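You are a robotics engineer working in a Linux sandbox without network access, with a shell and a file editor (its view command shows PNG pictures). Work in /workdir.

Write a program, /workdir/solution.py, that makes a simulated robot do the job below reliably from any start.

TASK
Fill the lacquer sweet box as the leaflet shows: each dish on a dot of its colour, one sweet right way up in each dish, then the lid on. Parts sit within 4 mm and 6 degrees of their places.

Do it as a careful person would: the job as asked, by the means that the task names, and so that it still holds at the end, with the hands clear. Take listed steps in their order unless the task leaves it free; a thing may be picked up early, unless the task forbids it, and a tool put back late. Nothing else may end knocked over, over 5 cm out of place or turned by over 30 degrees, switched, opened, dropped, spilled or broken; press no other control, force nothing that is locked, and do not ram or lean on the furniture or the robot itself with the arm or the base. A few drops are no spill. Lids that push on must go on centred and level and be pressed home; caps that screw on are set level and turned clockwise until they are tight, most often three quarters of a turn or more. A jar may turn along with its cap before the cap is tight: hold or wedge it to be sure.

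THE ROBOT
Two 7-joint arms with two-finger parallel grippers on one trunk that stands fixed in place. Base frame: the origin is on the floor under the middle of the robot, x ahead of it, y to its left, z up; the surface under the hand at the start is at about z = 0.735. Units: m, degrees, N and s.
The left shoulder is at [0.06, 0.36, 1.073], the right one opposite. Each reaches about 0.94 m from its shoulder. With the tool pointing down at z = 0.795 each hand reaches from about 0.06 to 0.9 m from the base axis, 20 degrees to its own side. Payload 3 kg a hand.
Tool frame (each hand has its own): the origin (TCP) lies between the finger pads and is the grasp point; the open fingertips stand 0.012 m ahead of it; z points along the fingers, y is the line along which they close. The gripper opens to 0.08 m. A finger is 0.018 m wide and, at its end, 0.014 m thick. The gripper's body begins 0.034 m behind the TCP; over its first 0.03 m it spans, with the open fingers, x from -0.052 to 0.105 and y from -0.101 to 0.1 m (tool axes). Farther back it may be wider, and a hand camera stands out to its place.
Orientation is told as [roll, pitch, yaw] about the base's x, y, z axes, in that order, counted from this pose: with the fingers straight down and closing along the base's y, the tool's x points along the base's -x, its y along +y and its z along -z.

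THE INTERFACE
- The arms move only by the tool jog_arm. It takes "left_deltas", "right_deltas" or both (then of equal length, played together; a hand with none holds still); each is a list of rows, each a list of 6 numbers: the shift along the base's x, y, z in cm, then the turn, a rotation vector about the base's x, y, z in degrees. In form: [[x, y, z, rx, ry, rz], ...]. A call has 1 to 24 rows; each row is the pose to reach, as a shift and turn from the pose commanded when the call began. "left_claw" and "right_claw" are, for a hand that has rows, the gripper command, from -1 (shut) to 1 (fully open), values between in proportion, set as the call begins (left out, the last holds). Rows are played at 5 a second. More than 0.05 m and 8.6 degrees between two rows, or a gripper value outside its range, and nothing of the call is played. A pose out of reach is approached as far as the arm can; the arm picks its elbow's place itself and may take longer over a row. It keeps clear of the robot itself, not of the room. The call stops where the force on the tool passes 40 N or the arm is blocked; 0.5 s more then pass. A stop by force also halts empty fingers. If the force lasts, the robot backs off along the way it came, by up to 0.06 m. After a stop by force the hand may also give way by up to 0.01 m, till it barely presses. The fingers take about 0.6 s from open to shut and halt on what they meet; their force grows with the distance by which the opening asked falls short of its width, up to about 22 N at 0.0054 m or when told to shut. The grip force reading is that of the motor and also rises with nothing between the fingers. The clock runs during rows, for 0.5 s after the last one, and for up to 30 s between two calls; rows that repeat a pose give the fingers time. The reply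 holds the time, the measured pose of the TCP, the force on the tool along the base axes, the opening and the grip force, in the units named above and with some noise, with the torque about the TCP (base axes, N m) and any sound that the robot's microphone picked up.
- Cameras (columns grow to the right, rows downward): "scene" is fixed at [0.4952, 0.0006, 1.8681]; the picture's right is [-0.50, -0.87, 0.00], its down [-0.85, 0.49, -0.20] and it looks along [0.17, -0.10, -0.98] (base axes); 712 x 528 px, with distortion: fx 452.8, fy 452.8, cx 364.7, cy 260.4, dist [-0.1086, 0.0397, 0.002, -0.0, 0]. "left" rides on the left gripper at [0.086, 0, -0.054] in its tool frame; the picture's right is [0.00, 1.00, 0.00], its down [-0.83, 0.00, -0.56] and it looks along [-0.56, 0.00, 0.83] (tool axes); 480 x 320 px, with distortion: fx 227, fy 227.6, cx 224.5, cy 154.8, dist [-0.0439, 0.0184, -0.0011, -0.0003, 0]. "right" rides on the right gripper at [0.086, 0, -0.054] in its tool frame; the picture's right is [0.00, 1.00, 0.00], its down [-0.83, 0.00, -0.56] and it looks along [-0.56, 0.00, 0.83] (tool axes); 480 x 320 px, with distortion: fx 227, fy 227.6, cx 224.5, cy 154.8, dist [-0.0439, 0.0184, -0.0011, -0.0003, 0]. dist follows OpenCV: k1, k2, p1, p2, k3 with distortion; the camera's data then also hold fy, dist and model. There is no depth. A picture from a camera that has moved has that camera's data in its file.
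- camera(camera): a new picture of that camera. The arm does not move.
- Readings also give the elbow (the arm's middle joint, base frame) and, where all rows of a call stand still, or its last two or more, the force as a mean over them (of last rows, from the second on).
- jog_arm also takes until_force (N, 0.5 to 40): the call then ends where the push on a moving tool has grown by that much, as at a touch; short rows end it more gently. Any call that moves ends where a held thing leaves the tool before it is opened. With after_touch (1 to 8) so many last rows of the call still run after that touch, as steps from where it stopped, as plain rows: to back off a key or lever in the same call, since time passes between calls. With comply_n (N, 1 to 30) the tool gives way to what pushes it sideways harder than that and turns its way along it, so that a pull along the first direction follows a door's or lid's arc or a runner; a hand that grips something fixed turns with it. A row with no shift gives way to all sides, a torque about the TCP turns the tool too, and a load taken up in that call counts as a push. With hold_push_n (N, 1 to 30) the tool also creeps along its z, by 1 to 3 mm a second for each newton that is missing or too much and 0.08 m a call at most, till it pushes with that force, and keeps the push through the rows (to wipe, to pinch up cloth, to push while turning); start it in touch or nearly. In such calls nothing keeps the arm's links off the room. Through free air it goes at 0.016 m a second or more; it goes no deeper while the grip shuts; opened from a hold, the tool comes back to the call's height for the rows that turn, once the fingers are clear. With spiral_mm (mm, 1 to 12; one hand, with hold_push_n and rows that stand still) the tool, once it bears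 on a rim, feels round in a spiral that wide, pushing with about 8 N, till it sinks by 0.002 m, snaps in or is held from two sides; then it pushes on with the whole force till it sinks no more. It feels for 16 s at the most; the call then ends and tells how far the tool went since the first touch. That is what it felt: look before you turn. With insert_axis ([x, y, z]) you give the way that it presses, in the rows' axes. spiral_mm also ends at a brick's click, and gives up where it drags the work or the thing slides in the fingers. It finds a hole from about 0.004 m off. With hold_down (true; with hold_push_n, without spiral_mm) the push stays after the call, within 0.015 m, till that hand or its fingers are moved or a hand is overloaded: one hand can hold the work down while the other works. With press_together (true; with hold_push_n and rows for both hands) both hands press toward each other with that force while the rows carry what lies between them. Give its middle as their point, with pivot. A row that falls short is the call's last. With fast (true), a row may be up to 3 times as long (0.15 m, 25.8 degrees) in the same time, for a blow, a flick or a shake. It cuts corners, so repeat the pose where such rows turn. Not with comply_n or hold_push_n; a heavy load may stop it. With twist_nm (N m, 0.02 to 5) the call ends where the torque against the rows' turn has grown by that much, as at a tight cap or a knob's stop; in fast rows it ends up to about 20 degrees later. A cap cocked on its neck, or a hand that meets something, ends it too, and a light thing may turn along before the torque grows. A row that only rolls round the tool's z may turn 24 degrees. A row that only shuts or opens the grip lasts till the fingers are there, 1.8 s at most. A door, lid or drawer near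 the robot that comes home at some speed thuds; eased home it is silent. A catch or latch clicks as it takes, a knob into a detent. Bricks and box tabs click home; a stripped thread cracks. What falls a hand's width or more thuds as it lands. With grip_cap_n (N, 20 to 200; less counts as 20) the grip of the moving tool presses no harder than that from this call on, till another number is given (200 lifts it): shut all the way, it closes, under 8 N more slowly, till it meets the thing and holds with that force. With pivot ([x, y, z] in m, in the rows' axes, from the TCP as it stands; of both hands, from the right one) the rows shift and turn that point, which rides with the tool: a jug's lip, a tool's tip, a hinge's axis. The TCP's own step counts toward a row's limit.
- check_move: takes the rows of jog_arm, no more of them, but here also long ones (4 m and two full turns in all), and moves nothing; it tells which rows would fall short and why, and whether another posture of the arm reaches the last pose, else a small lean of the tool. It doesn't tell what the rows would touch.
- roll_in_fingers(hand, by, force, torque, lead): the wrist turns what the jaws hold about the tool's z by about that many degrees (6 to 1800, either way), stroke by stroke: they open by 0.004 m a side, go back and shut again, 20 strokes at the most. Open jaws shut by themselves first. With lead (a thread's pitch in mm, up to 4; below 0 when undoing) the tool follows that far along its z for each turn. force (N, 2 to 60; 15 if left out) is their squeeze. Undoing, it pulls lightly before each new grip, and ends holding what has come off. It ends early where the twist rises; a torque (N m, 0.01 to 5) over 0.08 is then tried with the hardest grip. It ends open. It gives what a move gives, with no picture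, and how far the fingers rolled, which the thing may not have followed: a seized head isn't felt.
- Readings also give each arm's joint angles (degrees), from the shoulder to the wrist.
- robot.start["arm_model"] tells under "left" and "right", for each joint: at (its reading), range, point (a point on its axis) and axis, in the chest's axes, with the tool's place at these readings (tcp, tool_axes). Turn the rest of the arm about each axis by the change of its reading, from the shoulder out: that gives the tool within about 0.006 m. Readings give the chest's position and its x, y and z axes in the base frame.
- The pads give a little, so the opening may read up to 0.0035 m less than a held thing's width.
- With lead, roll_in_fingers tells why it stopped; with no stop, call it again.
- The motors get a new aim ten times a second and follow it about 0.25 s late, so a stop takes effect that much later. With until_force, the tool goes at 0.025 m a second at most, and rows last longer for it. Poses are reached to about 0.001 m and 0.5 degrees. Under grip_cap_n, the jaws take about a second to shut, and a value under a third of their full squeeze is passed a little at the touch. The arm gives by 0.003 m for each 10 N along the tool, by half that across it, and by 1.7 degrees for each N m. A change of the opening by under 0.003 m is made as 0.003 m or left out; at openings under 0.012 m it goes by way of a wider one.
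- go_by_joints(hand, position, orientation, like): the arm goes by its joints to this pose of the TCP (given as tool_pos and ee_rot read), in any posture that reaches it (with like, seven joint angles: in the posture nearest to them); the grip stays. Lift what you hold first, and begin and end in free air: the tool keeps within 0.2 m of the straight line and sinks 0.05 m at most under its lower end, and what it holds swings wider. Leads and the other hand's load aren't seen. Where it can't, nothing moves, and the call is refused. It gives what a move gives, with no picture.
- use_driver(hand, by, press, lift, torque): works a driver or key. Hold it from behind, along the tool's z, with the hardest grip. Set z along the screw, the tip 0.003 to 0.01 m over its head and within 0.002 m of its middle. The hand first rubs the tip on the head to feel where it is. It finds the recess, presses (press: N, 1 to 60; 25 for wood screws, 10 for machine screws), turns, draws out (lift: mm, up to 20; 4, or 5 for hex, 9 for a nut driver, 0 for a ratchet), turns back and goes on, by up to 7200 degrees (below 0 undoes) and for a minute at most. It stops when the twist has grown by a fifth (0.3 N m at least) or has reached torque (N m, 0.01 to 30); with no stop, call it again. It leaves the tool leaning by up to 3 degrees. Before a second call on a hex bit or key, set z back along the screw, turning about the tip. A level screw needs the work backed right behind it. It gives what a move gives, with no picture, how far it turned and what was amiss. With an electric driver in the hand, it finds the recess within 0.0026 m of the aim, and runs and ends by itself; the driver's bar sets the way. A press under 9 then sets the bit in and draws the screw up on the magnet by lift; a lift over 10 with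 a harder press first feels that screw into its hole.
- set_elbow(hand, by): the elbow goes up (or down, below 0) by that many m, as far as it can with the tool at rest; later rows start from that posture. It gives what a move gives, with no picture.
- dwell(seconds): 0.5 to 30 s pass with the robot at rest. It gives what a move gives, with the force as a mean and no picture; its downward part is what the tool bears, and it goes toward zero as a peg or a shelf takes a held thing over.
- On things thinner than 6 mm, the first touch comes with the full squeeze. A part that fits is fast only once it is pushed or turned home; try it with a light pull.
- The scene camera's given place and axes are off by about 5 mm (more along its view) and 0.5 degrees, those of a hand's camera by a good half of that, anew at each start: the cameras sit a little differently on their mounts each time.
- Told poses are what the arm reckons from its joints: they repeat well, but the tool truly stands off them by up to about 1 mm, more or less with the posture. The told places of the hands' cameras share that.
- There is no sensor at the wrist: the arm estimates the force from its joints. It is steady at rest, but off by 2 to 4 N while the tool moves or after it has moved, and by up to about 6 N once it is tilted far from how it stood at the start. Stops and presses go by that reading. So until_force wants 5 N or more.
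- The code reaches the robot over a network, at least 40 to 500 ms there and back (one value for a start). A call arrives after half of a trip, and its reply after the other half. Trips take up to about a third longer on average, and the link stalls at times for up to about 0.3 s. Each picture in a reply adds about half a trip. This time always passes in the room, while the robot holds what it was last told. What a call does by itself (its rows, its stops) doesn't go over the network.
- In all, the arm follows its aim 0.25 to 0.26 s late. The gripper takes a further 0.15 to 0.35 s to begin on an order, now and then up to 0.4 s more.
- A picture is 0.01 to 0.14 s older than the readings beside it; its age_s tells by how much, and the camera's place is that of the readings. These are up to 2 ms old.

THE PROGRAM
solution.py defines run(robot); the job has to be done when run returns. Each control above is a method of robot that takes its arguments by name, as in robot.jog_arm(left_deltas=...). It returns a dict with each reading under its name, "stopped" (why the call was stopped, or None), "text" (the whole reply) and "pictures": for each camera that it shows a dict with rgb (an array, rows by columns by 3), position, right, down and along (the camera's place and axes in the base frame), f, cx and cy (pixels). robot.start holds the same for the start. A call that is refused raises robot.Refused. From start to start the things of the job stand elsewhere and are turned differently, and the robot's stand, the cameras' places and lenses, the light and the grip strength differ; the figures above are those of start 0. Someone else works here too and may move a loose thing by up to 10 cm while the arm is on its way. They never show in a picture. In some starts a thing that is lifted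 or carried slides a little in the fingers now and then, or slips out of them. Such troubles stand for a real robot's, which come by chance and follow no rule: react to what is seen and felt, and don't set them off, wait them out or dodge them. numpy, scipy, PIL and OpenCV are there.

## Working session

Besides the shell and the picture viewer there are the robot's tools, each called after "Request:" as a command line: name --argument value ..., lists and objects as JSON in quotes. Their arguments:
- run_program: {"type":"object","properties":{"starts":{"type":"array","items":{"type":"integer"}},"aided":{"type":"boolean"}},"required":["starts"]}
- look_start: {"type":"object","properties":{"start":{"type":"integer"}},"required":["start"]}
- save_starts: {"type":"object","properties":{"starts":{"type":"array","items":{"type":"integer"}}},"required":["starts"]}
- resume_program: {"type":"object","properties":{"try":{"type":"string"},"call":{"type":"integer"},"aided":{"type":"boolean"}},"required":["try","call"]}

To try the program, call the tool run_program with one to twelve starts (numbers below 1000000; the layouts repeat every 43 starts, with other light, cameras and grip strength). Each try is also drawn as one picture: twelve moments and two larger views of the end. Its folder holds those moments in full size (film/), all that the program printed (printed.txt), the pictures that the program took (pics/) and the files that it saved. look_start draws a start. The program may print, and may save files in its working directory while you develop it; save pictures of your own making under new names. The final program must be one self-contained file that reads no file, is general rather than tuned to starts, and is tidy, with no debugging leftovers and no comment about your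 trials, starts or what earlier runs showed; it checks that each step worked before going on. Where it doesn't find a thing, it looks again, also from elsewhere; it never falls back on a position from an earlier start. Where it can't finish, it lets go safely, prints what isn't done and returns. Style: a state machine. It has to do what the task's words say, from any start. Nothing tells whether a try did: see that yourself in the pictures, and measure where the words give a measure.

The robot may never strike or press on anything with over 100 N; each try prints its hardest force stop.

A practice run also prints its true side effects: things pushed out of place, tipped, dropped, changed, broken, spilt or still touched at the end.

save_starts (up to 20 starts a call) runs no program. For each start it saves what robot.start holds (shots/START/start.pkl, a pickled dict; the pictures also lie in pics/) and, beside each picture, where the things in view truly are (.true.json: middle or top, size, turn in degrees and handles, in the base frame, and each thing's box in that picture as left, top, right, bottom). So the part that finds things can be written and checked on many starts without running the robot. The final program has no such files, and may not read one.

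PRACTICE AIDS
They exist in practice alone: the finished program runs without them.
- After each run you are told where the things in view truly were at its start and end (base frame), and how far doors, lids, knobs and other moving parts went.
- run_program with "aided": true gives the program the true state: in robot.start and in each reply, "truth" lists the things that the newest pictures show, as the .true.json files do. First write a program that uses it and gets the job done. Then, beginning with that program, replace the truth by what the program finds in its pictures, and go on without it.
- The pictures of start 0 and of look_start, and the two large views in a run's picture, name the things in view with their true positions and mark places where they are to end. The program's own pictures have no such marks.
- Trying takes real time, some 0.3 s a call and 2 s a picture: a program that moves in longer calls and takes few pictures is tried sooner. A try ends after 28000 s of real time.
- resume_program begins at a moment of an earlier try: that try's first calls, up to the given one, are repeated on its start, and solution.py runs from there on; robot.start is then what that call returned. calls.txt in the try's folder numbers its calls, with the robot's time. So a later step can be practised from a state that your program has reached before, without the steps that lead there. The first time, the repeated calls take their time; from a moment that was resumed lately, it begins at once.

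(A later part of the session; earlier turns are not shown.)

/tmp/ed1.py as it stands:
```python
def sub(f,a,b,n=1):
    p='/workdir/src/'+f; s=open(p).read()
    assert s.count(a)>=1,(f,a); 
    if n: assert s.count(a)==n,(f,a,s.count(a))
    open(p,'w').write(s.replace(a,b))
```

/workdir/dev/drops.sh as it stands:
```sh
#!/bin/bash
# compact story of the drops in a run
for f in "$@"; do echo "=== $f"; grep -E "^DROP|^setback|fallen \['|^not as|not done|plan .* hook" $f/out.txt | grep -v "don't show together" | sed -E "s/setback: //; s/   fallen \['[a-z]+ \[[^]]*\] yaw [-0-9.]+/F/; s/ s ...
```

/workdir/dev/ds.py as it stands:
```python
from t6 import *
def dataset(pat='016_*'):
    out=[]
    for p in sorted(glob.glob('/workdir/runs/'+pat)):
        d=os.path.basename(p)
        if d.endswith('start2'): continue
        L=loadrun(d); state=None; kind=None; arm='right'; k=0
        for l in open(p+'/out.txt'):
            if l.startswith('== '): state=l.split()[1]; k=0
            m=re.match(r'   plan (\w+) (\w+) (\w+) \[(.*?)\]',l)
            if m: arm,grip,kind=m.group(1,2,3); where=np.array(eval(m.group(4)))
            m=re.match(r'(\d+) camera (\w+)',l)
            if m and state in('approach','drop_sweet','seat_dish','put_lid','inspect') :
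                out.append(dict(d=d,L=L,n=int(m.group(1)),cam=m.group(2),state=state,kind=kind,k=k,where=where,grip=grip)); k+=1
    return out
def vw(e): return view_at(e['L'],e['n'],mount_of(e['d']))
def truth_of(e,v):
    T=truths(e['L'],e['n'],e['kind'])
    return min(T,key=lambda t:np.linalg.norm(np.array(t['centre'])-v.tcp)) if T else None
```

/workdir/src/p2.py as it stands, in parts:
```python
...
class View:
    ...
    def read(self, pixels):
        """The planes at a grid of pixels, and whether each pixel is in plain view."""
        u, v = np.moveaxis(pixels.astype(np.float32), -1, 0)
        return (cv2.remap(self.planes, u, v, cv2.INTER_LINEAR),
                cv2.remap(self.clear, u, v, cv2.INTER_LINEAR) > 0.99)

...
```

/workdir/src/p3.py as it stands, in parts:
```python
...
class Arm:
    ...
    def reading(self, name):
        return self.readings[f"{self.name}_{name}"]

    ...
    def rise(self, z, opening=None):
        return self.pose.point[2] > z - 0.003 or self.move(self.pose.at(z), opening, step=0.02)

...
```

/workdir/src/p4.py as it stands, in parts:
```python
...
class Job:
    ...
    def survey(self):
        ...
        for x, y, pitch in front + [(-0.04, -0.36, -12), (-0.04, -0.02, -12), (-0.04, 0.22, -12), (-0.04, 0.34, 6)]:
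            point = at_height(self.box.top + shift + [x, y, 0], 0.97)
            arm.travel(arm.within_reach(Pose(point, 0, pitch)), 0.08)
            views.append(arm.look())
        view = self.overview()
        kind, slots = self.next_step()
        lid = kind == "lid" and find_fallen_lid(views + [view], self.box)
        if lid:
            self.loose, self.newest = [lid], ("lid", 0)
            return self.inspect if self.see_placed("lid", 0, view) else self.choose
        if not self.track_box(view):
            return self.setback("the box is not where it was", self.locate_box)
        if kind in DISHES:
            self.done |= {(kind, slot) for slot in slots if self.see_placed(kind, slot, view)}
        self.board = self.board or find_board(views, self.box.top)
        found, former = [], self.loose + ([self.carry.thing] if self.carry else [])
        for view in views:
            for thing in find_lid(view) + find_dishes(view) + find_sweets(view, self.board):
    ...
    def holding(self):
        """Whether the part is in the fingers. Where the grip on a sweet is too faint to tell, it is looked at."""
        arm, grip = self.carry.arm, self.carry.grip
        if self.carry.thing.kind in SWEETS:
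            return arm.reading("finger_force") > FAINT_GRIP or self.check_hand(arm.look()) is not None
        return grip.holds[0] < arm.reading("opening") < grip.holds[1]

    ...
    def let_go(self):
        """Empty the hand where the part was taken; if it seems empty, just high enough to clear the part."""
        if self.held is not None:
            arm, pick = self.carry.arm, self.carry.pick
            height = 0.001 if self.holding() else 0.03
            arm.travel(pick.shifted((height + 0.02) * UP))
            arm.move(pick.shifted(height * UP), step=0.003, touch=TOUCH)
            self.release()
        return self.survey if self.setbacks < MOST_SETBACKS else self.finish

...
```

```bash
cd /workdir; cat src/p3.py
```

```text
# ---------------------------------------------------------------- the arms

DOWNWARD = np.diag([-1.0, 1.0, -1.0])       # the tool's axes at no roll, pitch or yaw
TIP = 0.012                                 # from the TCP to the fingertips
TRAVEL_Z = 0.838
WRIST_BACK, WRIST_SIDE, ARM_LENGTH = 0.207, 0.088, 0.7145
WRIST_PLAY = 158.0                          # yaw to either side of the wrist's middle


@dataclass
class Pose:
    """A pose of the tool. The yaw is not wrapped, as the wrist cannot turn round and round.

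    Pitch leans the fingers away from the camera, roll leans them along the line of closing.
    """
    point: np.ndarray
    yaw: float = 0.0
    pitch: float = 0.0
    roll: float = 0.0

    @property
    def angles(self):
        return np.array([self.yaw, self.pitch, self.roll])

    @property
    def axes(self):
        return Rotation.from_euler("ZYX", self.angles * [1, -1, 1], degrees=True).as_matrix() @ DOWNWARD

    def at(self, z):
        return replace(self, point=at_height(self.point, z))

    def shifted(self, shift):
        return replace(self, point=self.point + shift)

    def toward(self, other, share):
        return Pose(self.point + share * (other.point - self.point),
                    *(self.angles + share * (other.angles - self.angles)))


def pose_of(point, axes, near_yaw):
    yaw, pitch, roll = Rotation.from_matrix(axes @ DOWNWARD).as_euler("ZYX", degrees=True)
    return Pose(np.array(point, float), wrap(yaw, 360, near_yaw), -pitch, roll)


class Arm:
    def __init__(self, robot, name, readings):
        self.robot, self.name, self.readings = robot, name, readings
        self.side = 1 if name == "left" else -1
        start = robot.start
        self.shoulder = (np.array(start["chest position"])
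                         + np.array(start["arm_model"][name]["point"][1]) @ np.array(start["chest axes"]))
        picture, pose = start["pictures"][name], self.pose
        camera = Rotation.from_matrix(np.array([picture[k] for k in ("right", "down", "along")]).T)
        self.mount = ((np.array(picture["position"]) - pose.point) @ pose.axes,
                      pose.axes.T @ camera.as_matrix())
        self.calibrated = False

    def reading(self, name):
        return self.readings[f"{self.name}_{name}"]

    @property
    def pose(self):
        point = self.reading("tool_pos")
        axes = Rotation.from_euler("xyz", self.reading("ee_rot"), degrees=True).as_matrix() @ DOWNWARD
        return pose_of(point, axes, self.middle_yaw(point))

    def middle_yaw(self, point):
        """The tool's yaw with the last joint in the middle of its range."""
        x, y = np.asarray(point)[:2] - self.shoulder[:2]
        return np.degrees(np.arctan2(y, x)) - 45 * self.side

    def stretch(self, pose):
        """The distance from the shoulder to the wrist."""
        along = pose.axes[:, 2]
        wrist = pose.point - WRIST_BACK * along - self.shoulder
        return np.hypot(np.linalg.norm(np.cross(wrist, along)) - WRIST_SIDE, wrist @ along)

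    def reaches(self, pose):
        return self.stretch(pose) < ARM_LENGTH and abs(pose.yaw - self.middle_yaw(pose.point)) < WRIST_PLAY

    def drawn_in(self, pose, length):
        return pose.shifted(length * unit((self.shoulder - pose.point) * [1, 1, 0]))

    def within_reach(self, pose):
        """The pose, drawn toward the shoulder as far as it takes to reach it."""
        for length in np.arange(0, 0.4, 0.005):
            if self.stretch(self.drawn_in(pose, length)) < ARM_LENGTH - 0.002:
                break
        return self.drawn_in(pose, length)

    def detour(self, goal):
        """Poses to pass where the straight way leads out of reach: the hand then turns nearer the shoulder."""
        for length in np.arange(0, 0.3, 0.03):
            first, last = self.drawn_in(self.pose, length), self.drawn_in(goal, length)
            if max(self.stretch(first.toward(last, share)) for share in np.linspace(0.05, 0.95, 19)) < ARM_LENGTH:
                break
        return [first, last] if length else []

    def jog(self, rows, opening=None, **options):
        options[f"{self.name}_deltas"] = [[float(v) for v in row] for row in rows]
        if opening is not None:
            options[f"{self.name}_claw"] = float(np.clip(opening / 0.04 - 1, -1, 1))
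        reply = self.robot.jog_arm(**options)
        self.readings.update(reply)
        return reply["stopped"]

    def move(self, goal, opening=None, step=0.04, touch=None):
        """Go straight to a pose. True if it got there.

        A call also ends where the grip seems to lose its load. The move goes on from there,
        and what the hand holds is checked at its end.
        """
        options = {} if touch is None else {"until_force": touch}
        for _ in range(8):
            now = self.pose
            count = int(max(np.linalg.norm(goal.point - now.point) / step,
                            np.abs(goal.angles - now.angles).sum() / 8)) + 1
            poses = [now.toward(goal, (k + 1) / count) for k in range(min(count, 20))]
            rows = [[*(100 * (pose.point - now.point)),
                     *Rotation.from_matrix(pose.axes @ now.axes.T).as_rotvec(degrees=True)] for pose in poses]
            stopped = self.jog(rows + rows[-1:] * (count <= 20), opening, **options)
            if stopped and "left the tool" not in stopped:
                return False
            if count <= 20 and not stopped:
                return self.is_at(goal)
        return False

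    def is_at(self, goal):
        now = self.pose
        return np.linalg.norm(goal.point - now.point) < 0.007 and np.abs(goal.angles - now.angles).max() < 4

    def rise(self, z, opening=None):
        return self.pose.point[2] > z - 0.003 or self.move(self.pose.at(z), opening, step=0.02)

    def travel(self, goal, opening=None):
        """Go to a pose over the top of everything on the board."""
        if not self.rise(TRAVEL_Z):
            return False
        way = [goal.at(TRAVEL_Z), goal] if goal.point[2] < TRAVEL_Z - 0.02 else [goal]
        return all(self.move(pose, opening) for pose in self.detour(way[0]) + way)

    def lift_elbow(self):
        """Over many moves the elbow drifts sideways, toward postures that reach less far."""
        if abs(self.reading("joint angles")[2]) > 20:
            self.readings.update(self.robot.set_elbow(hand=self.name, by=0.2))

    def grip(self, opening, gently=False):
        self.jog([[0.0] * 6] * 4, opening, grip_cap_n=20 if gently else 200)

    def wiggle(self, radius, depth):
        """Press down by a little and go round in a widening spiral, then back to its middle."""
        share = np.sqrt(np.linspace(0, 1, 22))
        points = np.vstack([radius * share[:, None] * heading(3 * 360 * share), np.zeros((2, 3))])
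        self.jog(np.hstack([100 * (points - depth * UP), np.zeros_like(points)]))

    def park(self):
        self.travel(Pose(self.shoulder + [0.34, 0.13 * self.side, -0.09]))

    def view(self, picture):
        pose = self.pose
        return View(picture, pose.point, pose.axes, self.reading("opening"), self.mount)

    def look(self):
        return self.view(self.robot.camera(camera=self.name)["pictures"][self.name])


# ---------------------------------------------------------------- planning

@dataclass
class Grip:
    """A way to hold a thing."""
    name: str
    offset: np.ndarray      # of the TCP from the thing's top, in its frame
    yaws: tuple             # of the tool against the thing
    approach: float         # opening before and after
    closed: float           # opening asked for
    holds: tuple            # openings that show the thing is held
    leans: list


def leans(pitches, rolls):
    pairs = product({0, *pitches, *(-p for p in pitches)}, {0, *rolls, *(-r for r in rolls)})
    return sorted(pairs, key=lambda pair: lean_cost(*pair))


def lean_cost(pitch, roll):
    return abs(pitch) + 2.5 * abs(roll)


def spreading(kind):
    """Both fingers inside the dish, spread gently against two parallel walls.

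    A fan dish is held high up, or the outer finger would meet the box's rim.
    """
    yaws, z, spread = (tuple(SIX + 30), -0.001, 0.033) if kind == "yellow" else ((90.0, 270.0), 0.003, 0.036)
    return Grip("spread", z * UP, yaws, 0.012, spread, (0.024, spread - 0.0015), leans((5, 10, 14), (3, 6, 8, 10)))


def pinches(kind):
    """One wall of the dish between the fingers; this allows a long lean."""
    shape = SHAPE[kind]
    corners = shape.corners(shape.wall / 2, -0.005)
    return [Grip("pinch", (corners[k] + corners[(k + 1) % len(corners)]) / 2, (angle + 90, angle + 270),
                 0.024, 0.0, (0.0008, 0.007), leans((8, 15, 20, 25, 30), (4,)))
            for k, angle in enumerate(shape.angles)]


def hook(dish, arm):
    """The shut fingers just within the near wall of a dish, to draw it nearer."""
    offset = 0.014 * unit((arm.shoulder - dish.top) * [1, 1, 0]) + 0.004 * UP
    return Grip("hook", offset @ dish.axes, tuple(np.arange(0, 360, 10.0)), 0.0, 0.0, (),
                leans((20, 25, 30, 35, 40), ()))


HOOK_PLAY = 0.01
RELEASE_OPENING = 0.05
SOFT_OPENING = {"mooncake": 0.039, "pastry": 0.041, "persimmon": 0.038}
TIPS_OVER_FOOT = {"mooncake": 0.012, "pastry": 0.009, "persimmon": 0.008}


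def around(sweet, board, approach):
    """A light grip round a sweet; one that lies aslant is taken near the line that it tilts about."""
    z, yaws = sweet.foot[2] + TIPS_OVER_FOOT[sweet.kind] + TIP, tuple(np.arange(0, 360, 15.0))
    if is_aslant(sweet, board):
        z = max(BOARD_Z + 0.002 + TIP, sweet.middle[2] + 0.007)
        beyond = SHAPE["board"].normals @ board.to_own(sweet.middle) - SHAPE["board"].distances
        outward = board.yaw + SHAPE["board"].angles[beyond.argmax()]
        yaws = tuple(outward + half + skew for half, skew in product((0, 180), (0, 25, -25)))
    return Grip("around", at_height(sweet.middle, z) - sweet.top, yaws, approach, SOFT_OPENING[sweet.kind],
                (0.0, 0.05), leans((5, 10, 15, 20), (4, 8)))


def grips_on_fallen(sweet):
    """Grips at several heights: across a fallen sweet's rim, or by its faces where it stands on edge."""
    kind, axis = sweet.kind, sweet.axes[:, 2]
    facing = np.degrees(np.arctan2(axis[1], axis[0]))
    yaws = np.arange(0, 360, 20.0) if abs(axis[2]) > 0.96 else facing + np.array([0, 20, -20, 180, 160, 200])
    half_height = np.hypot(RADIUS[kind] * np.hypot(axis[0], axis[1]), HEIGHT[kind] / 2 * axis[2])
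    for rise in np.arange(-0.003, 0.42 * half_height, 0.001):
        offset = sweet.middle - sweet.top + (rise + TIP - 0.002) * UP
        closed = SOFT_OPENING[kind] * np.sqrt(1 - (max(rise, 0.0) / half_height) ** 2)
        yield Grip("around", offset, tuple(yaws), 0.054, closed, (0.0, 0.05), leans((10, 20), ()))
        if abs(axis[2]) < 0.3:
            yield Grip("faces", offset, (facing + 90, facing - 90), 0.034, HEIGHT[kind] - 0.003, (0.0, 0.05),
                       leans((10,), ()))


def is_aslant(sweet, board):
    return sweet.tilt > 8 or 0.001 < board.outside(sweet.middle) < 0.017


KNOB = Grip("knob", 0.014 * UP, tuple(np.arange(0, 360, 30.0)), 0.055, 0.0, (0.02, 0.032), leans((5, 10), ()))
KNOB_RADIUS, KNOB_HEIGHT = 0.014, 0.027


def grips_for(thing, board):
    """The ways to hold a thing; only the first one goes into the box."""
    if thing.kind in SWEETS:
        return [around(thing, board, 0.062), around(thing, board, 0.051)]
    return [KNOB] if thing.kind == "lid" else [spreading(thing.kind), *pinches(thing.kind)]


BODY = np.array([*product(np.linspace(-0.052, 0.105, 17), np.linspace(-0.1, 0.1, 21), (-0.034,)),
                 *product((-0.06, 0.12), np.linspace(-0.1, 0.1, 5), (-0.07, -0.12))])
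FINGER = np.array([*product((-0.009, 0.0, 0.009), (0.0, 0.007, 0.014), (TIP, -0.004)),
                   *product((-0.01, 0.0, 0.01), (0.02, 0.028), (-0.02,))])


def finger_points(opening):
    return np.vstack([(FINGER + [0, opening / 2, 0]) * [1, side, 1] for side in (-1, 1)])


def yaw_of(thing):
    return 0.0 if thing.kind in SWEETS else thing.yaw


def grasp_pose(arm, thing, grip, yaw, pitch, roll):
    """The pose that takes this grip, with the tool at this yaw against the thing."""
    frame = np.eye(3) if thing.kind in SWEETS else thing.axes
    point = thing.top + frame @ grip.offset
    return pose_of(point, frame @ Pose(point, yaw, pitch, roll).axes, arm.middle_yaw(point))


class Room:
    """What a hand has to keep clear of."""

    def __init__(self, board, things, tried):
        self.board, self.things = board, things
        self.tried = tried      # poses of the tool that are better not taken again

    def clearance(self, pose, opening, but=()):
        """The least distance between the hand and any thing, counted up to 15 mm."""
        points = pose.point + np.vstack([BODY, finger_points(opening)]) @ pose.axes.T
        z = points[:, 2]
        gaps = [0.015, z.min() - TABLE_Z, np.maximum(self.board.outside(points), z - BOARD_Z).min()]
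        behind = self.board.to_own(points)[:, 0] - BOARD_HALF[0]
        # the leaflet leans back from behind the board
        gaps.append(np.maximum(0.023 - behind, np.minimum(z - 0.79, (z - TABLE_Z) / 2 + 0.02 - behind)).min())
        for thing in self.things:
            if any(thing is other for other in but) or apart(thing.top, pose.point) > 0.3:
                continue
            beyond = thing.outside(points)
            if thing.kind == "box":
                beyond = np.abs(beyond + 0.0025) - 0.004
            if thing.kind == "lid":
                knob = np.linalg.norm((points - thing.top)[:, :2], axis=1) - KNOB_RADIUS
                gaps.append(np.maximum(knob, z - thing.top[2] - KNOB_HEIGHT).min())
            gaps.append(np.maximum(beyond, z - thing.hull()[:, 2].max()).min())
        return min(gaps)

    def is_free(self, thing, but):
        """Whether a thing could stand there, wholly on the board and apart from the rest."""
        rim = thing.hull()
        rim = np.vstack([rim, (rim + np.roll(rim, 1, 0)) / 2, thing.top])
        return self.board.outside(rim).max() < -0.008 and all(
            other.outside(rim).min() > 0.015 and thing.outside(other.hull()).min() > 0.015
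            for other in self.things if other is not but and apart(other.top, thing.top) < 0.3)


@dataclass
class Carry:
    """One thing taken from where it is to a goal."""
    arm: Arm
    thing: Thing
    grip: Grip
    angles: tuple       # yaw, pitch and roll of the tool against the thing, as it is taken
    place: Pose         # of the tool at the goal
    goal: Thing
    slot: int           # of the box; None for a place on the board
    cost: float

    @property
    def pick(self):
        return grasp_pose(self.arm, self.thing, self.grip, *self.angles)


def pose_cost(arm, room, pose, opening, but):
    """How awkward a pose is; None if it cannot be taken."""
    if not arm.reaches(pose):
        return None
    gap = room.clearance(pose, opening, but)
    if gap < 0.0009:
        return None
    # where something went wrong, close along another line and look from another side
    repeats = sum(weight * max(0.0, 1 - abs(wrap(pose.yaw - old.yaw, period)) / 50)
                  for old in room.tried if apart(pose.point, old.point) < 0.02
                  for period, weight in ((180, 8), (360, 4)))
    return 1500 * max(0.0, 0.008 - gap) + ((pose.yaw - arm.middle_yaw(pose.point)) / 80) ** 2 + repeats


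def over_rim(pose):
    """The pose, at the height where the fingertips just clear a seated dish: they don't fit into it."""
    lowest = (finger_points(RELEASE_OPENING) @ pose.axes.T)[:, 2].min()
    return pose.at(BOX_FLOOR_Z + HEIGHT["pink"] + 0.0015 - lowest)


def leans_on_rim(pose, goal):
    """Whether the fingers in a fan dish lean so far toward its wide side that they meet the box."""
    return goal.kind in ("pink", "green") and -pose.axes[:, 2] @ goal.axes[:, 0] > np.sin(np.radians(3.5))


def ways_to_take(arm, room, thing, grip, pitch, roll):
    """Cost and yaw of each way to take a grip at this lean."""
    picks = []
    for yaw in grip.yaws:
        pose = grasp_pose(arm, thing, grip, yaw, pitch, roll)
        cost = pose_cost(arm, room, pose, grip.approach, [thing])
        if cost is not None:
            picks.append((cost + 10 * abs(pose.axes[:, 1] @ thing.axes[:, 2]), yaw))
    return picks


def plan_carry(arm, room, thing, grip, goal, slot=None):
    """The least awkward way to take a thing to a goal so that it arrives level, or None."""
    best = None
    for pitch, roll in grip.leans:
        lean = lean_cost(pitch, roll)
        if best and lean > best.cost:
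            break
        picks = ways_to_take(arm, room, thing, grip, pitch, roll)
        if thing.kind in SWEETS:
            options = product(sorted(picks)[:1], np.arange(0, 360, 15.0))
        else:
            repeats = np.arange(0, 360, SYMMETRY[thing.kind])
            options = [(pick, pick[1] + repeat) for pick in picks for repeat in repeats]
        for (pick_cost, yaw), goal_yaw in options:
            place = grasp_pose(arm, goal, grip, goal_yaw, pitch, roll)
            if thing.kind in SWEETS and slot is not None:
                place = over_rim(place)
            elif slot is not None and leans_on_rim(place, goal):
                continue
            place_cost = pose_cost(arm, room, place, min(grip.approach, RELEASE_OPENING), [thing])
            if place_cost is None:
                continue
            pick_yaw = grasp_pose(arm, thing, grip, yaw, pitch, roll).yaw
            cost = lean + pick_cost + place_cost + abs(place.yaw - pick_yaw) / 120
            if best is None or cost < best.cost:
                best = Carry(arm, thing, grip, (yaw, pitch, roll), place, goal, slot, cost)
    return best


def spots_for(arm, board):
    """Places on the board that an arm reaches with ease."""
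    spots = board.to_base([(x, y, 0.0) for x in np.arange(-0.12, 0.06, 0.03) for y in np.arange(-0.39, 0.4, 0.03)])
    return [spot for spot in spots if arm.reaches(Pose(spot + 0.03 * unit(spot - arm.shoulder)))]


def plan_relay(arms, room, thing, usable):
    """Move a thing to a free place on the board from where it is usable, or None."""
    board, right = room.board, arms[0]
    spots = sorted(spots_for(right, board), key=lambda spot: apart(spot, thing.top))
    ways = [(arm, grip) for arm, grip in product(arms, grips_for(thing, board))
            if any(ways_to_take(arm, room, thing, grip, *lean) for lean in grip.leans)]
    turns = (0,) if thing.kind in SWEETS else (0, 40, -40, 80, -80, 120, -120, 180)
    options = []
    for spot in spots if ways else ():
        for turn in turns:
            level = standing(thing.kind, spot, yaw_of(thing) + turn)
            if not (room.is_free(level, thing) and usable(level)):
                continue
            goal = level
            if thing.kind in SWEETS and is_aslant(thing, board):
                goal = replace(thing, top=at_height(spot, thing.top[2] + BOARD_Z - TABLE_Z))
            for arm, grip in ways:
                carry = plan_carry(arm, room, thing, grip, goal)
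                if carry:
                    options.append(replace(carry, cost=carry.cost + 6 * (arm is not right)))
            if options:
                return cheapest(options)
    return None


def plan_drag(arms, room, dish):
    """Draw a dish that no grip reaches along the board toward a shoulder, or None."""
    options = []
    for arm, nearer, turn in product(arms, arms, (0, 25, -25)):
        way = about("z", turn) @ unit((nearer.shoulder - dish.top) * [1, 1, 0])
        stations = [replace(dish, top=dish.top + length * way) for length in (0.03, 0.05, 0.07)]
        free = all(room.is_free(new, dish) for new in stations)
        carry = free and plan_carry(arm, room, dish, hook(dish, arm), stations[-1])
        if carry:
            costs = [pose_cost(arm, room, carry.pick.shifted(length * way), 0.0, [dish])
                     for length in np.arange(0.01, 0.09, 0.01)]
            if None not in costs:
                options.append(replace(carry, cost=carry.cost + max(costs)))
    return cheapest(options)


def plan_righting(arm, room, sweet):
    """Take a fallen sweet to the roomiest place on the board and tip it toward level on the way, or None."""
    others = [thing for thing in room.things if thing is not sweet]
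    spot = max(spots_for(arm, room.board), key=lambda spot: (
        min(0.12, *(other.outside(spot) for other in others)) + min(0.07, -room.board.outside(spot))
        - 0.1 * apart(spot, sweet.top)))
    options = []
    for grip in grips_on_fallen(sweet):
        for lean in grip.leans:
            for cost, yaw in ways_to_take(arm, room, sweet, grip, *lean):
                pick = grasp_pose(arm, sweet, grip, yaw, *lean)
                for pitch in range(-50, 40, 10):
                    tilt = replace(sweet, axes=Pose(spot, 0, pitch).axes @ pick.axes.T @ sweet.axes).tilt
                    effort = cost + 4000 * pick.point[2] + 0.2 * abs(pitch) + 0.3 * lean_cost(*lean)
                    effort += 0.4 * max(tilt, 10) + max(tilt - 45, 0)
                    options.append((effort, grip, (yaw, *lean), pick, pitch, np.radians(tilt)))
    rounding = ROUNDING[sweet.kind][1]
    for _, grip, angles, pick, pitch, tilt in sorted(options, key=lambda option: option[0])[:200]:
        height = rounding + ((RADIUS[sweet.kind] - rounding) * np.sin(tilt)
                             + (HEIGHT[sweet.kind] / 2 - rounding) * abs(np.cos(tilt)))
        carries = []
        for yaw in arm.middle_yaw(spot) + np.arange(-150, 151, 30):
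            place = Pose(at_height(spot, BOARD_Z + height), yaw, pitch)
            place = place.shifted(place.axes @ pick.axes.T @ (pick.point - sweet.middle))
            cost = pose_cost(arm, room, place, grip.approach, [sweet])
            # the wrist has little room to lean the fingers toward the shoulder
            if cost is not None and place.axes[:, 2] @ unit((arm.shoulder - spot) * [1, 1, 0]) < 0.2:
                carries.append(Carry(arm, sweet, grip, angles, place, standing(sweet.kind, spot), None, cost))
        if carries:
            return cheapest(carries)
    return None


def plan_nudge(arm, room, point):
    """The least awkward pose with the lowest part of the shut fingers at a point, or None."""
    options = []
    for pitch, yaw in product((0, 10, -10, 20, -20), arm.middle_yaw(point) + np.arange(-150, 151, 15)):
        tips = finger_points(0.0) @ Pose(point, yaw, pitch).axes.T
        pose = Pose(point - tips[tips[:, 2] < tips[:, 2].min() + 0.0005].mean(0), yaw, pitch)
        cost = pose_cost(arm, room, pose, 0.0, [thing for thing in room.things if thing.kind in DISHES])
        if cost is not None:
            options.append((cost + lean_cost(pitch, 0), pose))
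    return min(options, key=lambda option: option[0], default=(0, None))[1]


def cheapest(carries):
    return min(filter(None, carries), key=lambda carry: carry.cost, default=None)


def aim(pose, held, goal):
    """The tool pose that brings a held thing from where it hangs to its goal."""
    if held.kind in SWEETS:
        return pose.shifted((goal.middle - held.middle) * [1, 1, 0])
    turn = about("z", wrap(goal.yaw - held.yaw, SYMMETRY[held.kind]))
    if held.tilt > 1.5:
        turn = turn @ turned(np.cross(held.axes[:, 2], UP))
    return pose_of(goal.foot + turn @ (pose.point - held.foot), turn @ pose.axes, pose.yaw)
```

```bash
cd /workdir; cat dev/stresslid.py; dev/drops.sh runs/042_start*; cat dev/shim.py
```

```text
_rng=np.random.default_rng(); _grasp=Job.grasp; _S['drops']=0; _init=Job.__init__
def __init__(self,robot):
    _init(self,robot); self.steps={'lid':[0]}
Job.__init__=__init__
def grasp(self):
    c=self.carry; t=c.thing; r=_grasp(self)
    if r!=self.put_lid or _S['drops']>=5: return r
    _S['drops']+=1; self.setbacks=0; self.surveys=0; self.tried=[]
    arm=c.arm; goal=c.place.at(TRAVEL_Z); d=apart(goal.point,arm.pose.point)
    pose=arm.pose.toward(goal,max(0,1-_rng.choice([_rng.uniform(0.003,0.03),_rng.uniform(0.03,0.24),_rng.uniform(0.03,0.24)])/d))
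    arm.move(pose); arm.grip(0.06); arm.grip(c.grip.closed); arm.look()
    for x in _S['truth']:
        if _KIND.get(x['name'])=='lid': print('DROP lid',np.round(self.box.to_own(x['centre'])[:2],3).tolist(),x['centre'][2],x['tilt'],'call',_S['n'])
    return r
Job.grasp=grasp
_ffl=find_fallen_lid
def find_fallen_lid(views,box):
    r=_ffl(views,box); print("   fallen ['"+_desc(r)); return r
=== runs/042_start1
   fallen ['None; 
DROP lid [-0.001, -0.03] 0.81 4 call 43; the lid does not show in the hand; F tilt 3.8 m 0.61 z0.81] tilt 4; PICKED; F tilt 6.7 m 0.66 z0.781] tilt 6; PICKED; F tilt 6.3 m 0.63 z0.78] tilt 6; PICKED;    fallen ['None; the lid is not where it was; F tilt 6.5 m 0.66 z0.781] tilt 6; PICKED; F tilt 6.5 m 0.65 z0.781] tilt 6; PICKED;    fallen ['None; the lid is not where it was;    fallen ['None; not done: 1 x lid; 
=== runs/042_start12
   fallen ['None; 
DROP lid [-0.006, -0.21] 0.793 11 call 43; the lid does not show in the hand; F tilt 11.4 m 0.64 z0.793] tilt 11; PICKED;    fallen ['None; 
DROP lid [-0.003, -0.013] 0.812 5 call 110; the lid does not show in the hand;    fallen ['None; 
DROP lid [-0.017, -0.094] 0.807 9 call 147; the lid does not show in the hand; F tilt 4.0 m 0.62 z0.81] tilt 4; PICKED; F tilt 6.2 m 0.64 z0.78] tilt 6; PICKED; F tilt 6.1 m 0.63 z0.78] tilt 6; PICKED;    fallen ['None; not done: 1 x lid; 
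=== runs/042_start22
   fallen ['None; the lid is not where it was;    fallen ['None; 
DROP lid [-0.001, -0.198] 0.794 12 call 66; the lid does not show in the hand; F tilt 12.2 m 0.67 z0.794] tilt 12; PICKED; F tilt 6.2 m 0.56 z0.78] tilt 6; PICKED; F tilt 6.4 m 0.67 z0.781] tilt 6; PICKED; F tilt 6.4 m 0.68 z0.781] tilt 6; PICKED; F tilt 6.3 m 0.59 z0.781] tilt 6; PICKED; F tilt 6.5 m 0.61 z0.781] tilt 6; PICKED; F tilt 6.5 m 0.64 z0.781] tilt 6; PICKED; F tilt 6.2 m 0.61 z0.78] tilt 6; PICKED; F tilt 6.5 m 0.64 z0.781] tilt 6; PICKED; F tilt 6.5 m 0.57 z0.78] tilt 6; the lid is not in the fingers; F tilt 6.3 m 0.60 z0.781] tilt 6; PICKED; F tilt 6.5 m 0.62 z0.78] tilt 6; PICKED; F tilt 6.2 m 0.59 z0.78] tilt 6; PICKED; F tilt 6.3 m 0.62 z0.781] tilt 6; PICKED; F tilt 6.5 m 0.61 z0.781] tilt 6; PICKED; F tilt 6.3 m 0.61 z0.78] tilt 6; PICKED; F tilt 6.2 m 0.61 z0.781] tilt 6; PICKED; F tilt 6.6 m 0.65 z0.781] tilt 6; PICKED; F tilt 6.4 m 0.62 z0.781] tilt 6; PICKED;    fallen ['None; the lid is not where it was; F tilt 6.6 m 0.65 z0.781] tilt 6; PICKED; F tilt 6.5 m 0.64 z0.781] tilt 6; PICKED;    fallen ['None; not done: 1 x lid; 
=== runs/042_start36
   fallen ['None; 
DROP lid [-0.001, -0.03] 0.81 4 call 43; the lid does not show in the hand;    fallen ['None; 
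DROP lid [-0.002, -0.028] 0.81 4 call 80; the lid does not show in the hand;    fallen ['None; 
DROP lid [-0.005, -0.223] 0.792 11 call 117; the lid does not show in the hand; F tilt 11.1 m 0.73 z0.792] tilt 11; PICKED;    fallen ['None; 
DROP lid [-0.004, -0.026] 0.812 5 call 184; the lid does not show in the hand;    fallen ['None; 
DROP lid [-0.004, -0.026] 0.812 5 call 221; the lid does not show in the hand;    fallen ['None; 
=== runs/042_start41
   fallen ['None; 
DROP lid [-0.004, -0.129] 0.801 15 call 43; the lid does not show in the hand; F tilt 15.3 m 0.55 z0.801] tilt 15; PICKED;    fallen ['None; 
DROP lid [-0.007, -0.043] 0.812 7 call 110; the lid does not show in the hand; F tilt 5.1 m 0.60 z0.812] tilt 5; PICKED;    fallen ['None; 
DROP lid [-0.003, -0.019] 0.813 6 call 177; the lid does not show in the hand;    fallen ['None; 
DROP lid [-0.017, -0.12] 0.802 17 call 214; the lid does not show in the hand; F tilt 14.7 m 0.57 z0.799] tilt 15; PICKED;    fallen ['None; the lid is not in the fingers;    fallen ['None; 
DROP lid [-0.026, -0.234] 0.768 0 call 313; the lid does not show in the hand;    fallen ['None; 
=== runs/042_start5
   fallen ['None; 
DROP lid [-0.002, -0.167] 0.796 13 call 43; the lid does not show in the hand; F tilt 12.3 m 0.70 z0.796] tilt 13; the lid is not where it was; F tilt 11.9 m 0.71 z0.791] tilt 12; PICKED;    fallen ['None; 
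DROP lid [-0.002, -0.007] 0.811 4 call 132; the lid does not show in the hand;    fallen ['None; 
DROP lid [-0.005, -0.031] 0.813 7 call 171; the lid does not show in the hand;    fallen ['None; 
DROP lid [-0.005, -0.031] 0.812 7 call 209; the lid does not show in the hand;    fallen ['None; 
DROP lid [-0.031, -0.228] 0.791 12 call 246; the lid does not show in the hand; F tilt 12.3 m 0.72 z0.792] tilt 12; PICKED;    fallen ['None; 


# ======== dev shim
import sys as _sys, pickle as _pickle, time as _time, traceback as _tb
_KIND={'pink fan dish':'pink','green fan dish':'green','yellow six-sided dish':'yellow','mooncake':'mooncake','white pastry':'pastry','dried persimmon':'persimmon','lacquer lid':'lid','lacquer sweet box':'box','sweet box board':'board'}
_S={'truth':None,'n':0,'short':[]}
def _desc(t):
    if t is None: return 'None'
    s=f'{t.kind} {np.round(t.top,4).tolist()} yaw {t.yaw:.1f} tilt {t.tilt:.1f} m {t.match:.2f} sh {t.shown:.2f}'
    T=_S['truth']
    if T:
        T=T['things'] if isinstance(T,dict) else T
        c=[q for q in T if _KIND.get(q['name'])==t.kind and 'centre' in q]
        if c:
            q=min(c,key=lambda q:apart(q['centre'],t.middle))
            s+=f" | true {q['centre']} yaw {q.get('yaw')} tilt {q.get('tilt')} err {np.round(1000*(t.middle-np.array(q['centre'])),1).tolist()}"
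    return s
def _hook():
    def state(name):
        f=getattr(Job,name)
        def g(self,*a,**k):
            t0=_time.process_time(); print(f'== {name} (call {_S["n"]})'); r=f(self,*a,**k)
            if name=='choose' and self.carry and r==self.approach:
                c=self.carry; print(f'   plan {c.arm.name} {c.grip.name} {_desc(c.thing)} -> slot {c.slot} {np.round(c.goal.top,3).tolist()} pick {np.round(c.pick.angles,0).tolist()} place {np.round(c.place.angles,0).tolist()} cost {c.cost:.0f} cpu {_time.process_time()-t0:.1f}')
            if name=='search': print('   fallen',[_desc(t) for t in self.loose if t.fallen])
            if name=='survey': print('   leads',np.round(self.leads,3).tolist())
            if name=='survey' and _S['n']<60:
                for t in self.loose: print('   loose',_desc(t))
                if self.board: print('   board',_desc(self.board))
            if name in('calibrate','locate_box') and self.box: print('   box',_desc(self.box),'mount',np.round(self.right.mount[0]*1000,1).tolist())
            return r
        setattr(Job,name,g)
    for n in [n for n,f in vars(Job).items() if callable(f) and n in _STATES]: state(n)
    def report(name):
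        f=getattr(Job,name)
        def g(self,*a,**k):
            r=f(self,*a,**k)
            if name=='track_box': print('   track_box',r,_desc(self.box))
            elif isinstance(r,Thing) or r is None: print('  ',name,_desc(r))
            else: print('  ',name,r)
            return r
        setattr(Job,name,g)
    for n in _REPORTS:
        if hasattr(Job,n): report(n)
    sb=Job.setback
    def setback(self,reason,*a,**k):
        _S['short'].append(f'{_S["n"]}:{reason}'); return sb(self,reason,*a,**k)
    Job.setback=setback
_STATES='search adopt centre_sweet drag locate_box calibrate survey choose approach grasp set_down seat_dish drop_sweet put_lid inspect let_go finish review nudge put_back audit'.split()
_REPORTS='sight check_hand track_box'.split()
_run=run
def run(robot):
    log=[]; real=_sys.stdout; _sys.stdout=open('out.txt','w'); _hook()
    def strip(r):
        e={k:v for k,v in r.items() if k!='pictures'}
        e['pictures']={n:{k:v for k,v in p.items() if k!='rgb'} for n,p in (r.get('pictures') or {}).items()}
        return e
    _S['truth']=robot.start.get('truth')
    class P:
        Refused=robot.Refused; start=robot.start
        def __getattr__(s,name):
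            def f(**kw):
                _S['n']+=1
                try: r=getattr(robot,name)(**kw)
                except robot.Refused as e:
                    log.append(dict(call=name,kw=kw,refused=str(e))); print(f'{_S["n"]} {name} REFUSED {e}'); raise
                log.append(dict(call=name,kw=kw,reply=strip(r)))
                if name=='camera':
                    _S['truth']=r.get('truth'); print(f'{_S["n"]} camera {kw["camera"]}')
                else:
                    h='left' if 'left_deltas' in kw or kw.get('hand')=='left' else 'right'
                    print(f'{_S["n"]} t={r.get("clock")} {h[0]} {r.get(h+"_tool_pos")} {r.get(h+"_ee_rot")} F{r.get(h+"_ft_force")} o={r.get(h+"_opening")} g={r.get(h+"_finger_force")}'+(f' STOP {r["stopped"][:90]}' if r.get('stopped') else '')+(' SOUND '+str(r.get('sound')) if r.get('sound') else ''))
                    _S['clock']=r.get('clock')
                return r
            return f
    err=''
    try: _run(P())
    except Exception: err=_tb.format_exc(); print(err)
    _sys.stdout.close(); _sys.stdout=real
    _pickle.dump(dict(start=strip(robot.start),log=log),open('log.pkl','wb'))
    print(f'calls {_S["n"]} clock {_S.get("clock")} cpu {_time.process_time():.0f}', len(_S['short']), [l.strip() for l in open('out.txt') if l.startswith('not done')], err[-400:])
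```

```bash
cd /workdir; ls runs/042_start1; grep -nE "plan|setback|STOP" runs/042_start1/out.txt | cut -c1-260 | head -40; grep -n "STOP" runs/042_start41/out.txt | cut -c1-250
```

```text
calls.txt
film
film.png
log.pkl
out.txt
pics
printed.txt
solution.py
58:   plan right knob lid [0.6918, -0.435, 0.763] yaw 0.1 tilt 0.0 m 0.70 sh 0.98 | true [0.692, -0.435, 0.768] yaw -90.0 tilt 0 err [-0.2, 0.0, -13.0] -> slot 0 [0.698, -0.13, 0.798] pick [60.0, -0.0, 0.0] place [60.0, -0.0, 0.0] cost 0 cpu 0.1
77:44 t=97.2 r [0.6975, -0.1303, 0.8446] [-0.1, 0.1, 59.6] F[-0.1, 1.7, -0.1] o=0.0 g=12.4 STOP stopped in row 2 (right hand): the held thing left the tool; the commanded pose is now the
80:setback: the lid does not show in the hand
108:   plan right knob lid [0.6978, -0.1392, 0.8055] yaw -1.4 tilt 3.8 m 0.61 sh 0.46 | true [0.698, -0.139, 0.81] yaw -91.0 tilt 4 err [-0.3, 0.3, -12.4] -> slot None [0.609, -0.341, 0.763] pick [59.0, 3.0, 2.0] place [59.0, -0.0, 0.0] cost 0 cpu 0.2
124:79 t=158.4 r [0.6088, -0.3413, 0.7913] [0.3, 0.1, 58.6] F[0.6, 1.3, -1.0] o=0.0269 g=25.0 STOP stopped in row 5 (right hand): the force on the tool changed by as much as was asked; the 
127:setback: a fallen lid had to be picked up
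150:   plan right knob lid [0.6073, -0.3421, 0.7754] yaw -1.7 tilt 6.7 m 0.66 sh 0.40 | true [0.608, -0.341, 0.781] yaw -92.0 tilt 6 err [-1.6, -1.0, -13.6] -> slot None [0.609, -0.341, 0.763] pick [58.0, -3.0, 6.0] place [58.0, -0.0, 0.0] cost 0 cpu 0.1
166:110 t=211.8 r [0.6084, -0.3412, 0.7908] [0.7, -0.1, 58.1] F[-0.7, 1.8, 0.1] o=0.0269 g=24.5 STOP stopped in row 5 (right hand): the force on the tool changed by as much as was asked; the 
169:setback: a fallen lid had to be picked up
192:   plan right knob lid [0.6039, -0.3395, 0.7759] yaw -1.5 tilt 6.3 m 0.63 sh 0.41 | true [0.605, -0.339, 0.78] yaw -92.0 tilt 6 err [-1.9, -0.4, -12.1] -> slot None [0.609, -0.341, 0.763] pick [59.0, -3.0, 5.0] place [58.0, -0.0, 0.0] cost 0 cpu 0.1
208:141 t=264.2 r [0.609, -0.3415, 0.7909] [0.6, -0.1, 58.2] F[1.1, 0.5, 1.7] o=0.0269 g=25.1 STOP stopped in row 5 (right hand): the force on the tool changed by as much as was asked; the 
211:setback: a fallen lid had to be picked up
235:   plan right knob lid [0.6071, -0.3395, 0.763] yaw -1.8 tilt 0.0 m 0.46 sh 0.57 | true [0.608, -0.342, 0.781] yaw -92.0 tilt 6 err [-0.9, 2.5, -26.0] -> slot 0 [0.697, -0.13, 0.798] pick [58.0, -0.0, 0.0] place [60.0, -0.0, 0.0] cost 0 cpu 0.1
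240:setback: the lid part is not where it was
263:   plan right knob lid [0.6072, -0.3425, 0.7754] yaw -1.7 tilt 6.5 m 0.66 sh 0.40 | true [0.608, -0.342, 0.781] yaw -92.0 tilt 6 err [-1.7, -0.5, -13.5] -> slot None [0.609, -0.341, 0.763] pick [-2.0, -6.0, 0.0] place [-2.0, -0.0, 0.0] cost 1 cpu 0.1
280:193 t=366.9 r [0.6087, -0.341, 0.7897] [0.0, 0.1, -2.0] F[0.0, 0.9, -1.7] o=0.0269 g=25.0 STOP stopped in row 5 (right hand): the force on the tool changed by as much as was asked; the 
283:setback: a fallen lid had to be picked up
306:   plan right knob lid [0.6063, -0.3413, 0.7756] yaw -2.1 tilt 6.5 m 0.65 sh 0.41 | true [0.607, -0.341, 0.781] yaw -92.0 tilt 6 err [-1.6, -0.2, -13.4] -> slot None [0.608, -0.371, 0.763] pick [-2.0, -7.0, 0.0] place [-2.0, -0.0, 0.0] cost 1 cpu 0.1
322:224 t=420.5 r [0.6088, -0.3711, 0.7893] [0.0, -0.1, -2.1] F[0.5, 1.4, -1.7] o=0.0269 g=24.9 STOP stopped in row 5 (right hand): the force on the tool changed by as much as was asked; the 
325:setback: a fallen lid had to be picked up
349:   plan right knob lid [0.6073, -0.3694, 0.763] yaw -1.9 tilt 0.0 m 0.44 sh 0.60 | true [0.608, -0.371, 0.781] yaw -92.0 tilt 6 err [-0.7, 1.6, -26.0] -> slot 0 [0.697, -0.13, 0.798] pick [58.0, -0.0, 0.0] place [60.0, -0.0, 0.0] cost 0 cpu 0.1
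354:setback: the lid part is not where it was
169:111 t=201.8 r [0.6982, -0.0809, 0.8469] [-0.1, 0.1, 59.6] F[0.2, -1.1, -0.4] o=0.0 g=18.4 STOP stopped in row 3 (right hand): the held thing left the tool; the commanded pose is now the
174:114 t=204.2 r [0.6954, -0.0978, 0.8474] [-0.4, -0.5, 61.6] F[0.7, 0.2, -0.9] o=0.0 g=18.2 STOP stopped in row 3 (right hand): the force on the tool passed its limit at 40 N (the reading
175:115 t=206.3 r [0.6938, -0.1138, 0.8463] [-0.5, -0.3, 62.5] F[-0.1, -1.0, 4.2] o=0.0 g=17.7 STOP stopped in row 7 (right hand): the force on the tool changed by as much as was asked; the 
268:182 t=320.1 r [0.6682, -0.3196, 0.7938] [-0.1, 0.0, 72.7] F[0.9, -0.4, -1.8] o=0.0259 g=22.9 STOP stopped in row 4 (right hand): the force on the tool changed by as much as was asked; the 
399:278 t=492.8 r [0.6689, -0.321, 0.8382] [0.3, -0.1, 67.8] F[0.3, 0.5, -0.5] o=0.0 g=17.6 STOP stopped in row 5 (right hand): the held thing left the tool; the commanded pose is now the
```

```bash
cd /workdir; cat /tmp/ed1.py; cat /tmp/t7.py; cd dev; timeout 500 python /tmp/t7.py 2>&1 | tail -30
```

```text
def sub(f,a,b,n=1):
    p='/workdir/src/'+f; s=open(p).read()
    assert s.count(a)>=1,(f,a); 
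    if n: assert s.count(a)==n,(f,a,s.count(a))
    open(p,'w').write(s.replace(a,b))
import sys; sys.path.insert(0,'/workdir/dev')
from ov import *
import io,contextlib
ims=[]
for s,ns,lead in ((1,(486,488,490,492),[0.698,-0.24,0.809]),(20,(384,386,388,390),[0.794,-0.141,0.803])):
    with contextlib.redirect_stdout(io.StringIO()): j,r,L=replay(f'041_start{s}',12)
    V=[view_at(L,n,j.right.mount) for n in ns]
    T=L['log'][ns[0]-1]['reply']['truth']; T=T['things'] if isinstance(T,dict) else T
    q=min((q for q in T if q['name']=='mooncake'),key=lambda q:apart(q['centre'],lead)); c=np.array(q['centre']); print(q)
    for v in V: print([int(1000*np.linalg.norm(np.cross(c-v.eye,unit(p-v.eye)))) for p in lumps('mooncake',v)])
    A=crossings('mooncake',V,[],lead[2]); print(np.round(A,3))
    p=min(A,key=lambda p:apart(p,c)); t=fit_fallen('mooncake',p,V); print(t.middle-c,t.tilt,t.match,t.shown)
    ims+=[draw(L,n,v,[t],k=1) for n,v in zip(ns,V)]
sheet(ims,'/tmp/a.png',4,1)
{'name': 'mooncake', 'centre': [0.697, -0.244, 0.805], 'size': [0.042, 0.042, 0.024], 'yaw': -120.0, 'tilt': 0, 'foot_top_z': [0.793, 0.817]}
[65, 10, 12, 99, 15]
[55, 9, 13, 87, 50, 58, 67]
[26, 10, 12, 68, 72]
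[45, 12, 11, 86, 49, 80]
[[ 0.7  -0.24  0.81]
 [ 0.67 -0.19  0.78]]
[ 0. -0.  0.] 2.054957600924644 0.6666666666666666 1.0
{'name': 'mooncake', 'centre': [0.794, -0.141, 0.799], 'size': [0.042, 0.042, 0.024], 'yaw': 72.0, 'tilt': 19, 'foot_top_z': [0.778, 0.82]}
[4, 57, 62, 48]
[94, 13, 9]
[93, 8, 13]
[12, 8, 75, 51]
[[ 0.79 -0.14  0.81]
 [ 0.73 -0.23  0.77]]
[0. 0. 0.] 22.571889478573173 0.7291666666666666 1.0
```

View /workdir/runs/042_start1/film.png

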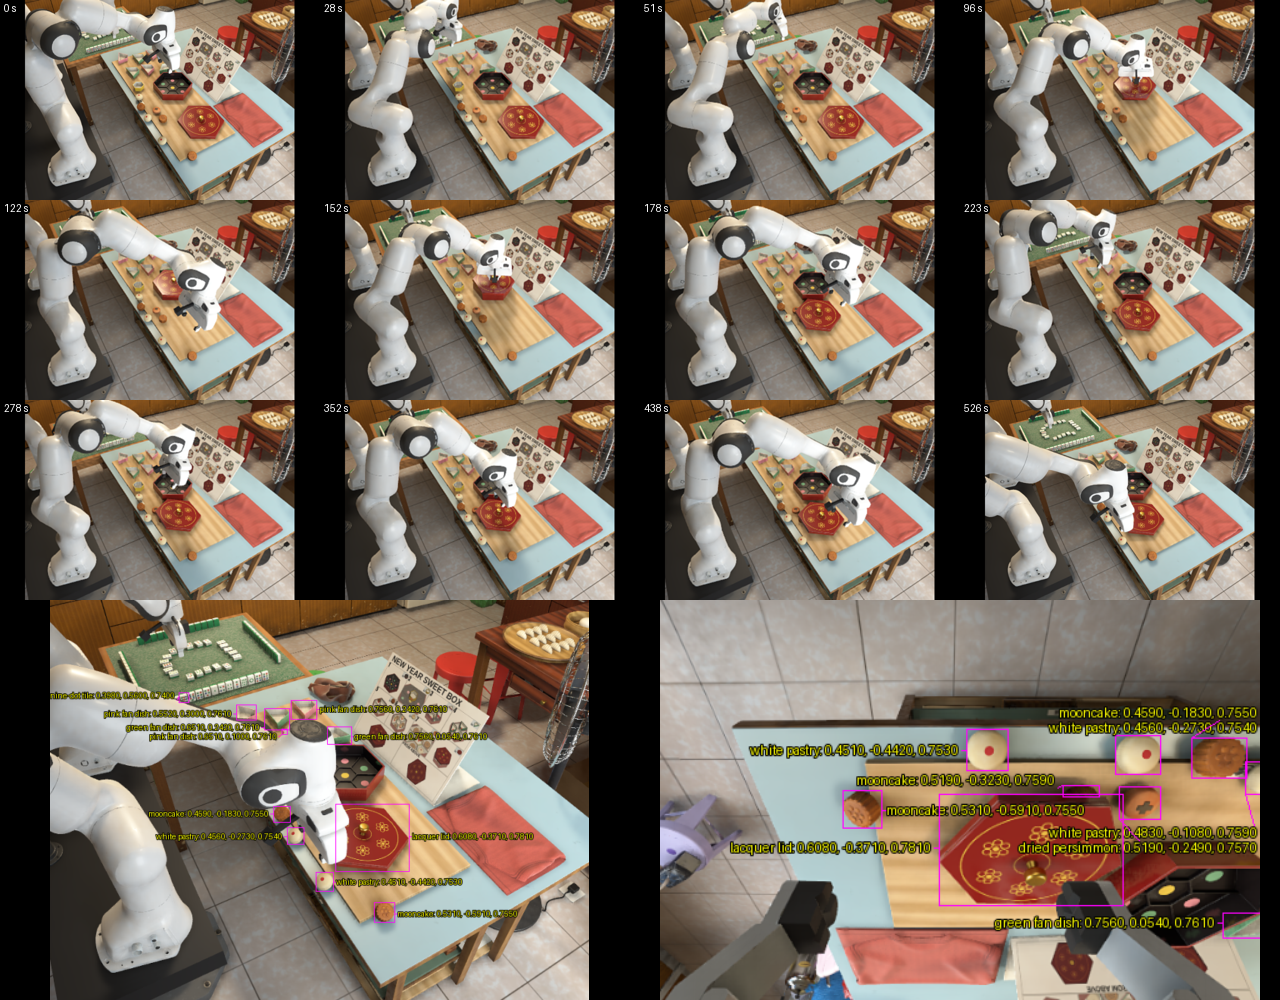

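```bash
cd /workdir; cat > /tmp/e.py <<'EOF'
exec(open('/tmp/ed1.py').read())
sub('p4.py','''            self.loose, self.newest = [lid], ("lid", 0)
''','''            self.loose = [thing for thing in self.loose if thing.kind != "lid"] + [lid]
            self.newest = ("lid", 0)
''')
sub('p3.py','''        A call also ends where the grip seems to lose its load. The move goes on from there,
        and what the hand holds is checked at its end.
''','''        A call also ends where the grip seems to lose its load. Unless the fingers have shut on
        nothing, the move goes on from there, and what the hand holds is checked at its end.
''')
sub('p3.py','''            if stopped and "left the tool" not in stopped:
''','''            if stopped and ("left the tool" not in stopped or self.reading("opening") < SHUT):
''')
sub('p3.py','''TRAVEL_Z = 0.838
''','''SHUT = 0.0008                               # the most that shut, empty fingers read
TRAVEL_Z = 0.838
''')
sub('p3.py','''0.024, 0.0, (0.0008, 0.007)''','''0.024, 0.0, (SHUT, 0.007)''')
sub('p4.py','''            height = 0.001 if self.holding() else 0.03
''','''            height = 0.001 if self.holding() else 0.03
            arm.rise(TRAVEL_Z + height)
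''')
EOF
python /tmp/e.py; sed -n 155,160p src/p1.py; sed -n 190,225p src/p2.py; ./build.sh; cat dev/stresslid.py >> solution.py
```

```text
         for slot, (colour, place) in enumerate(DOTS)]
LOOSE = np.array([0.05, 0.05, 0.01, 0.15, 0.15, 0.5])
UPRIGHT = np.array([0.05, 0.05, 0.005, 0.0, 0.0, 0.5])
ROUND = np.array([0.05, 0.05, 0.0003, 0.0, 0.0, 0.0])
SEATED = np.array([0.001, 0.001, 0.0, 0.0, 0.0, 0.02])
GRIPPED = np.array([0.003, 0.003, 0.0003, 0.0, 0.0, 0.05])
HANGING = np.array([0.002, 0.002, 0.004, 0.0, 0.0, 0.0])
TUMBLED = np.array([0.01, 0.01, 0.01, 0.3, 0.3, 0.3])
FIXED = np.zeros(6)
MOUNT = np.array([0.005, 0.005, 0.005, 0.01, 0.01, 0.01])
BLUR = 0.3      # pixels by which blur may widen all coloured areas


def fit(thing, views, slack=LEVEL, reaches=(6, 4, 2, 2), filled=(), mount=None, depth=1.0):
    """Fit a thing's outline, down to a depth under its top, to pictures.

    With a mount, fit the camera's mount too and return both.
    """
    slack = np.r_[slack, np.zeros(6) if mount is None else MOUNT, BLUR]
    free = np.flatnonzero(slack)

    def posed(x):
        new_mount = mount and (mount[0] + x[6:9], turned(x[9:12]) @ mount[1])
        for view in views if mount else ():
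            view.set_mount(*new_mount)
        return Thing(thing.kind, thing.top + x[:3], turned(x[3:6]) @ thing.axes), new_mount

    def misses(x):
        guess = posed(x)[0]
        return np.concatenate([((view.project(guess.to_base(points)) - edge) * normal).sum(1)
                               for view, points, edge, normal in pairs]) + x[12]

    x = np.zeros(13)
    for reach in reaches:
        guess, pairs, in_view, total = posed(x)[0], [], 0, 0
        for view in views:
            rows = outline(thing.kind, guess.to_own(view.eye), filled)
1769 solution.py
```

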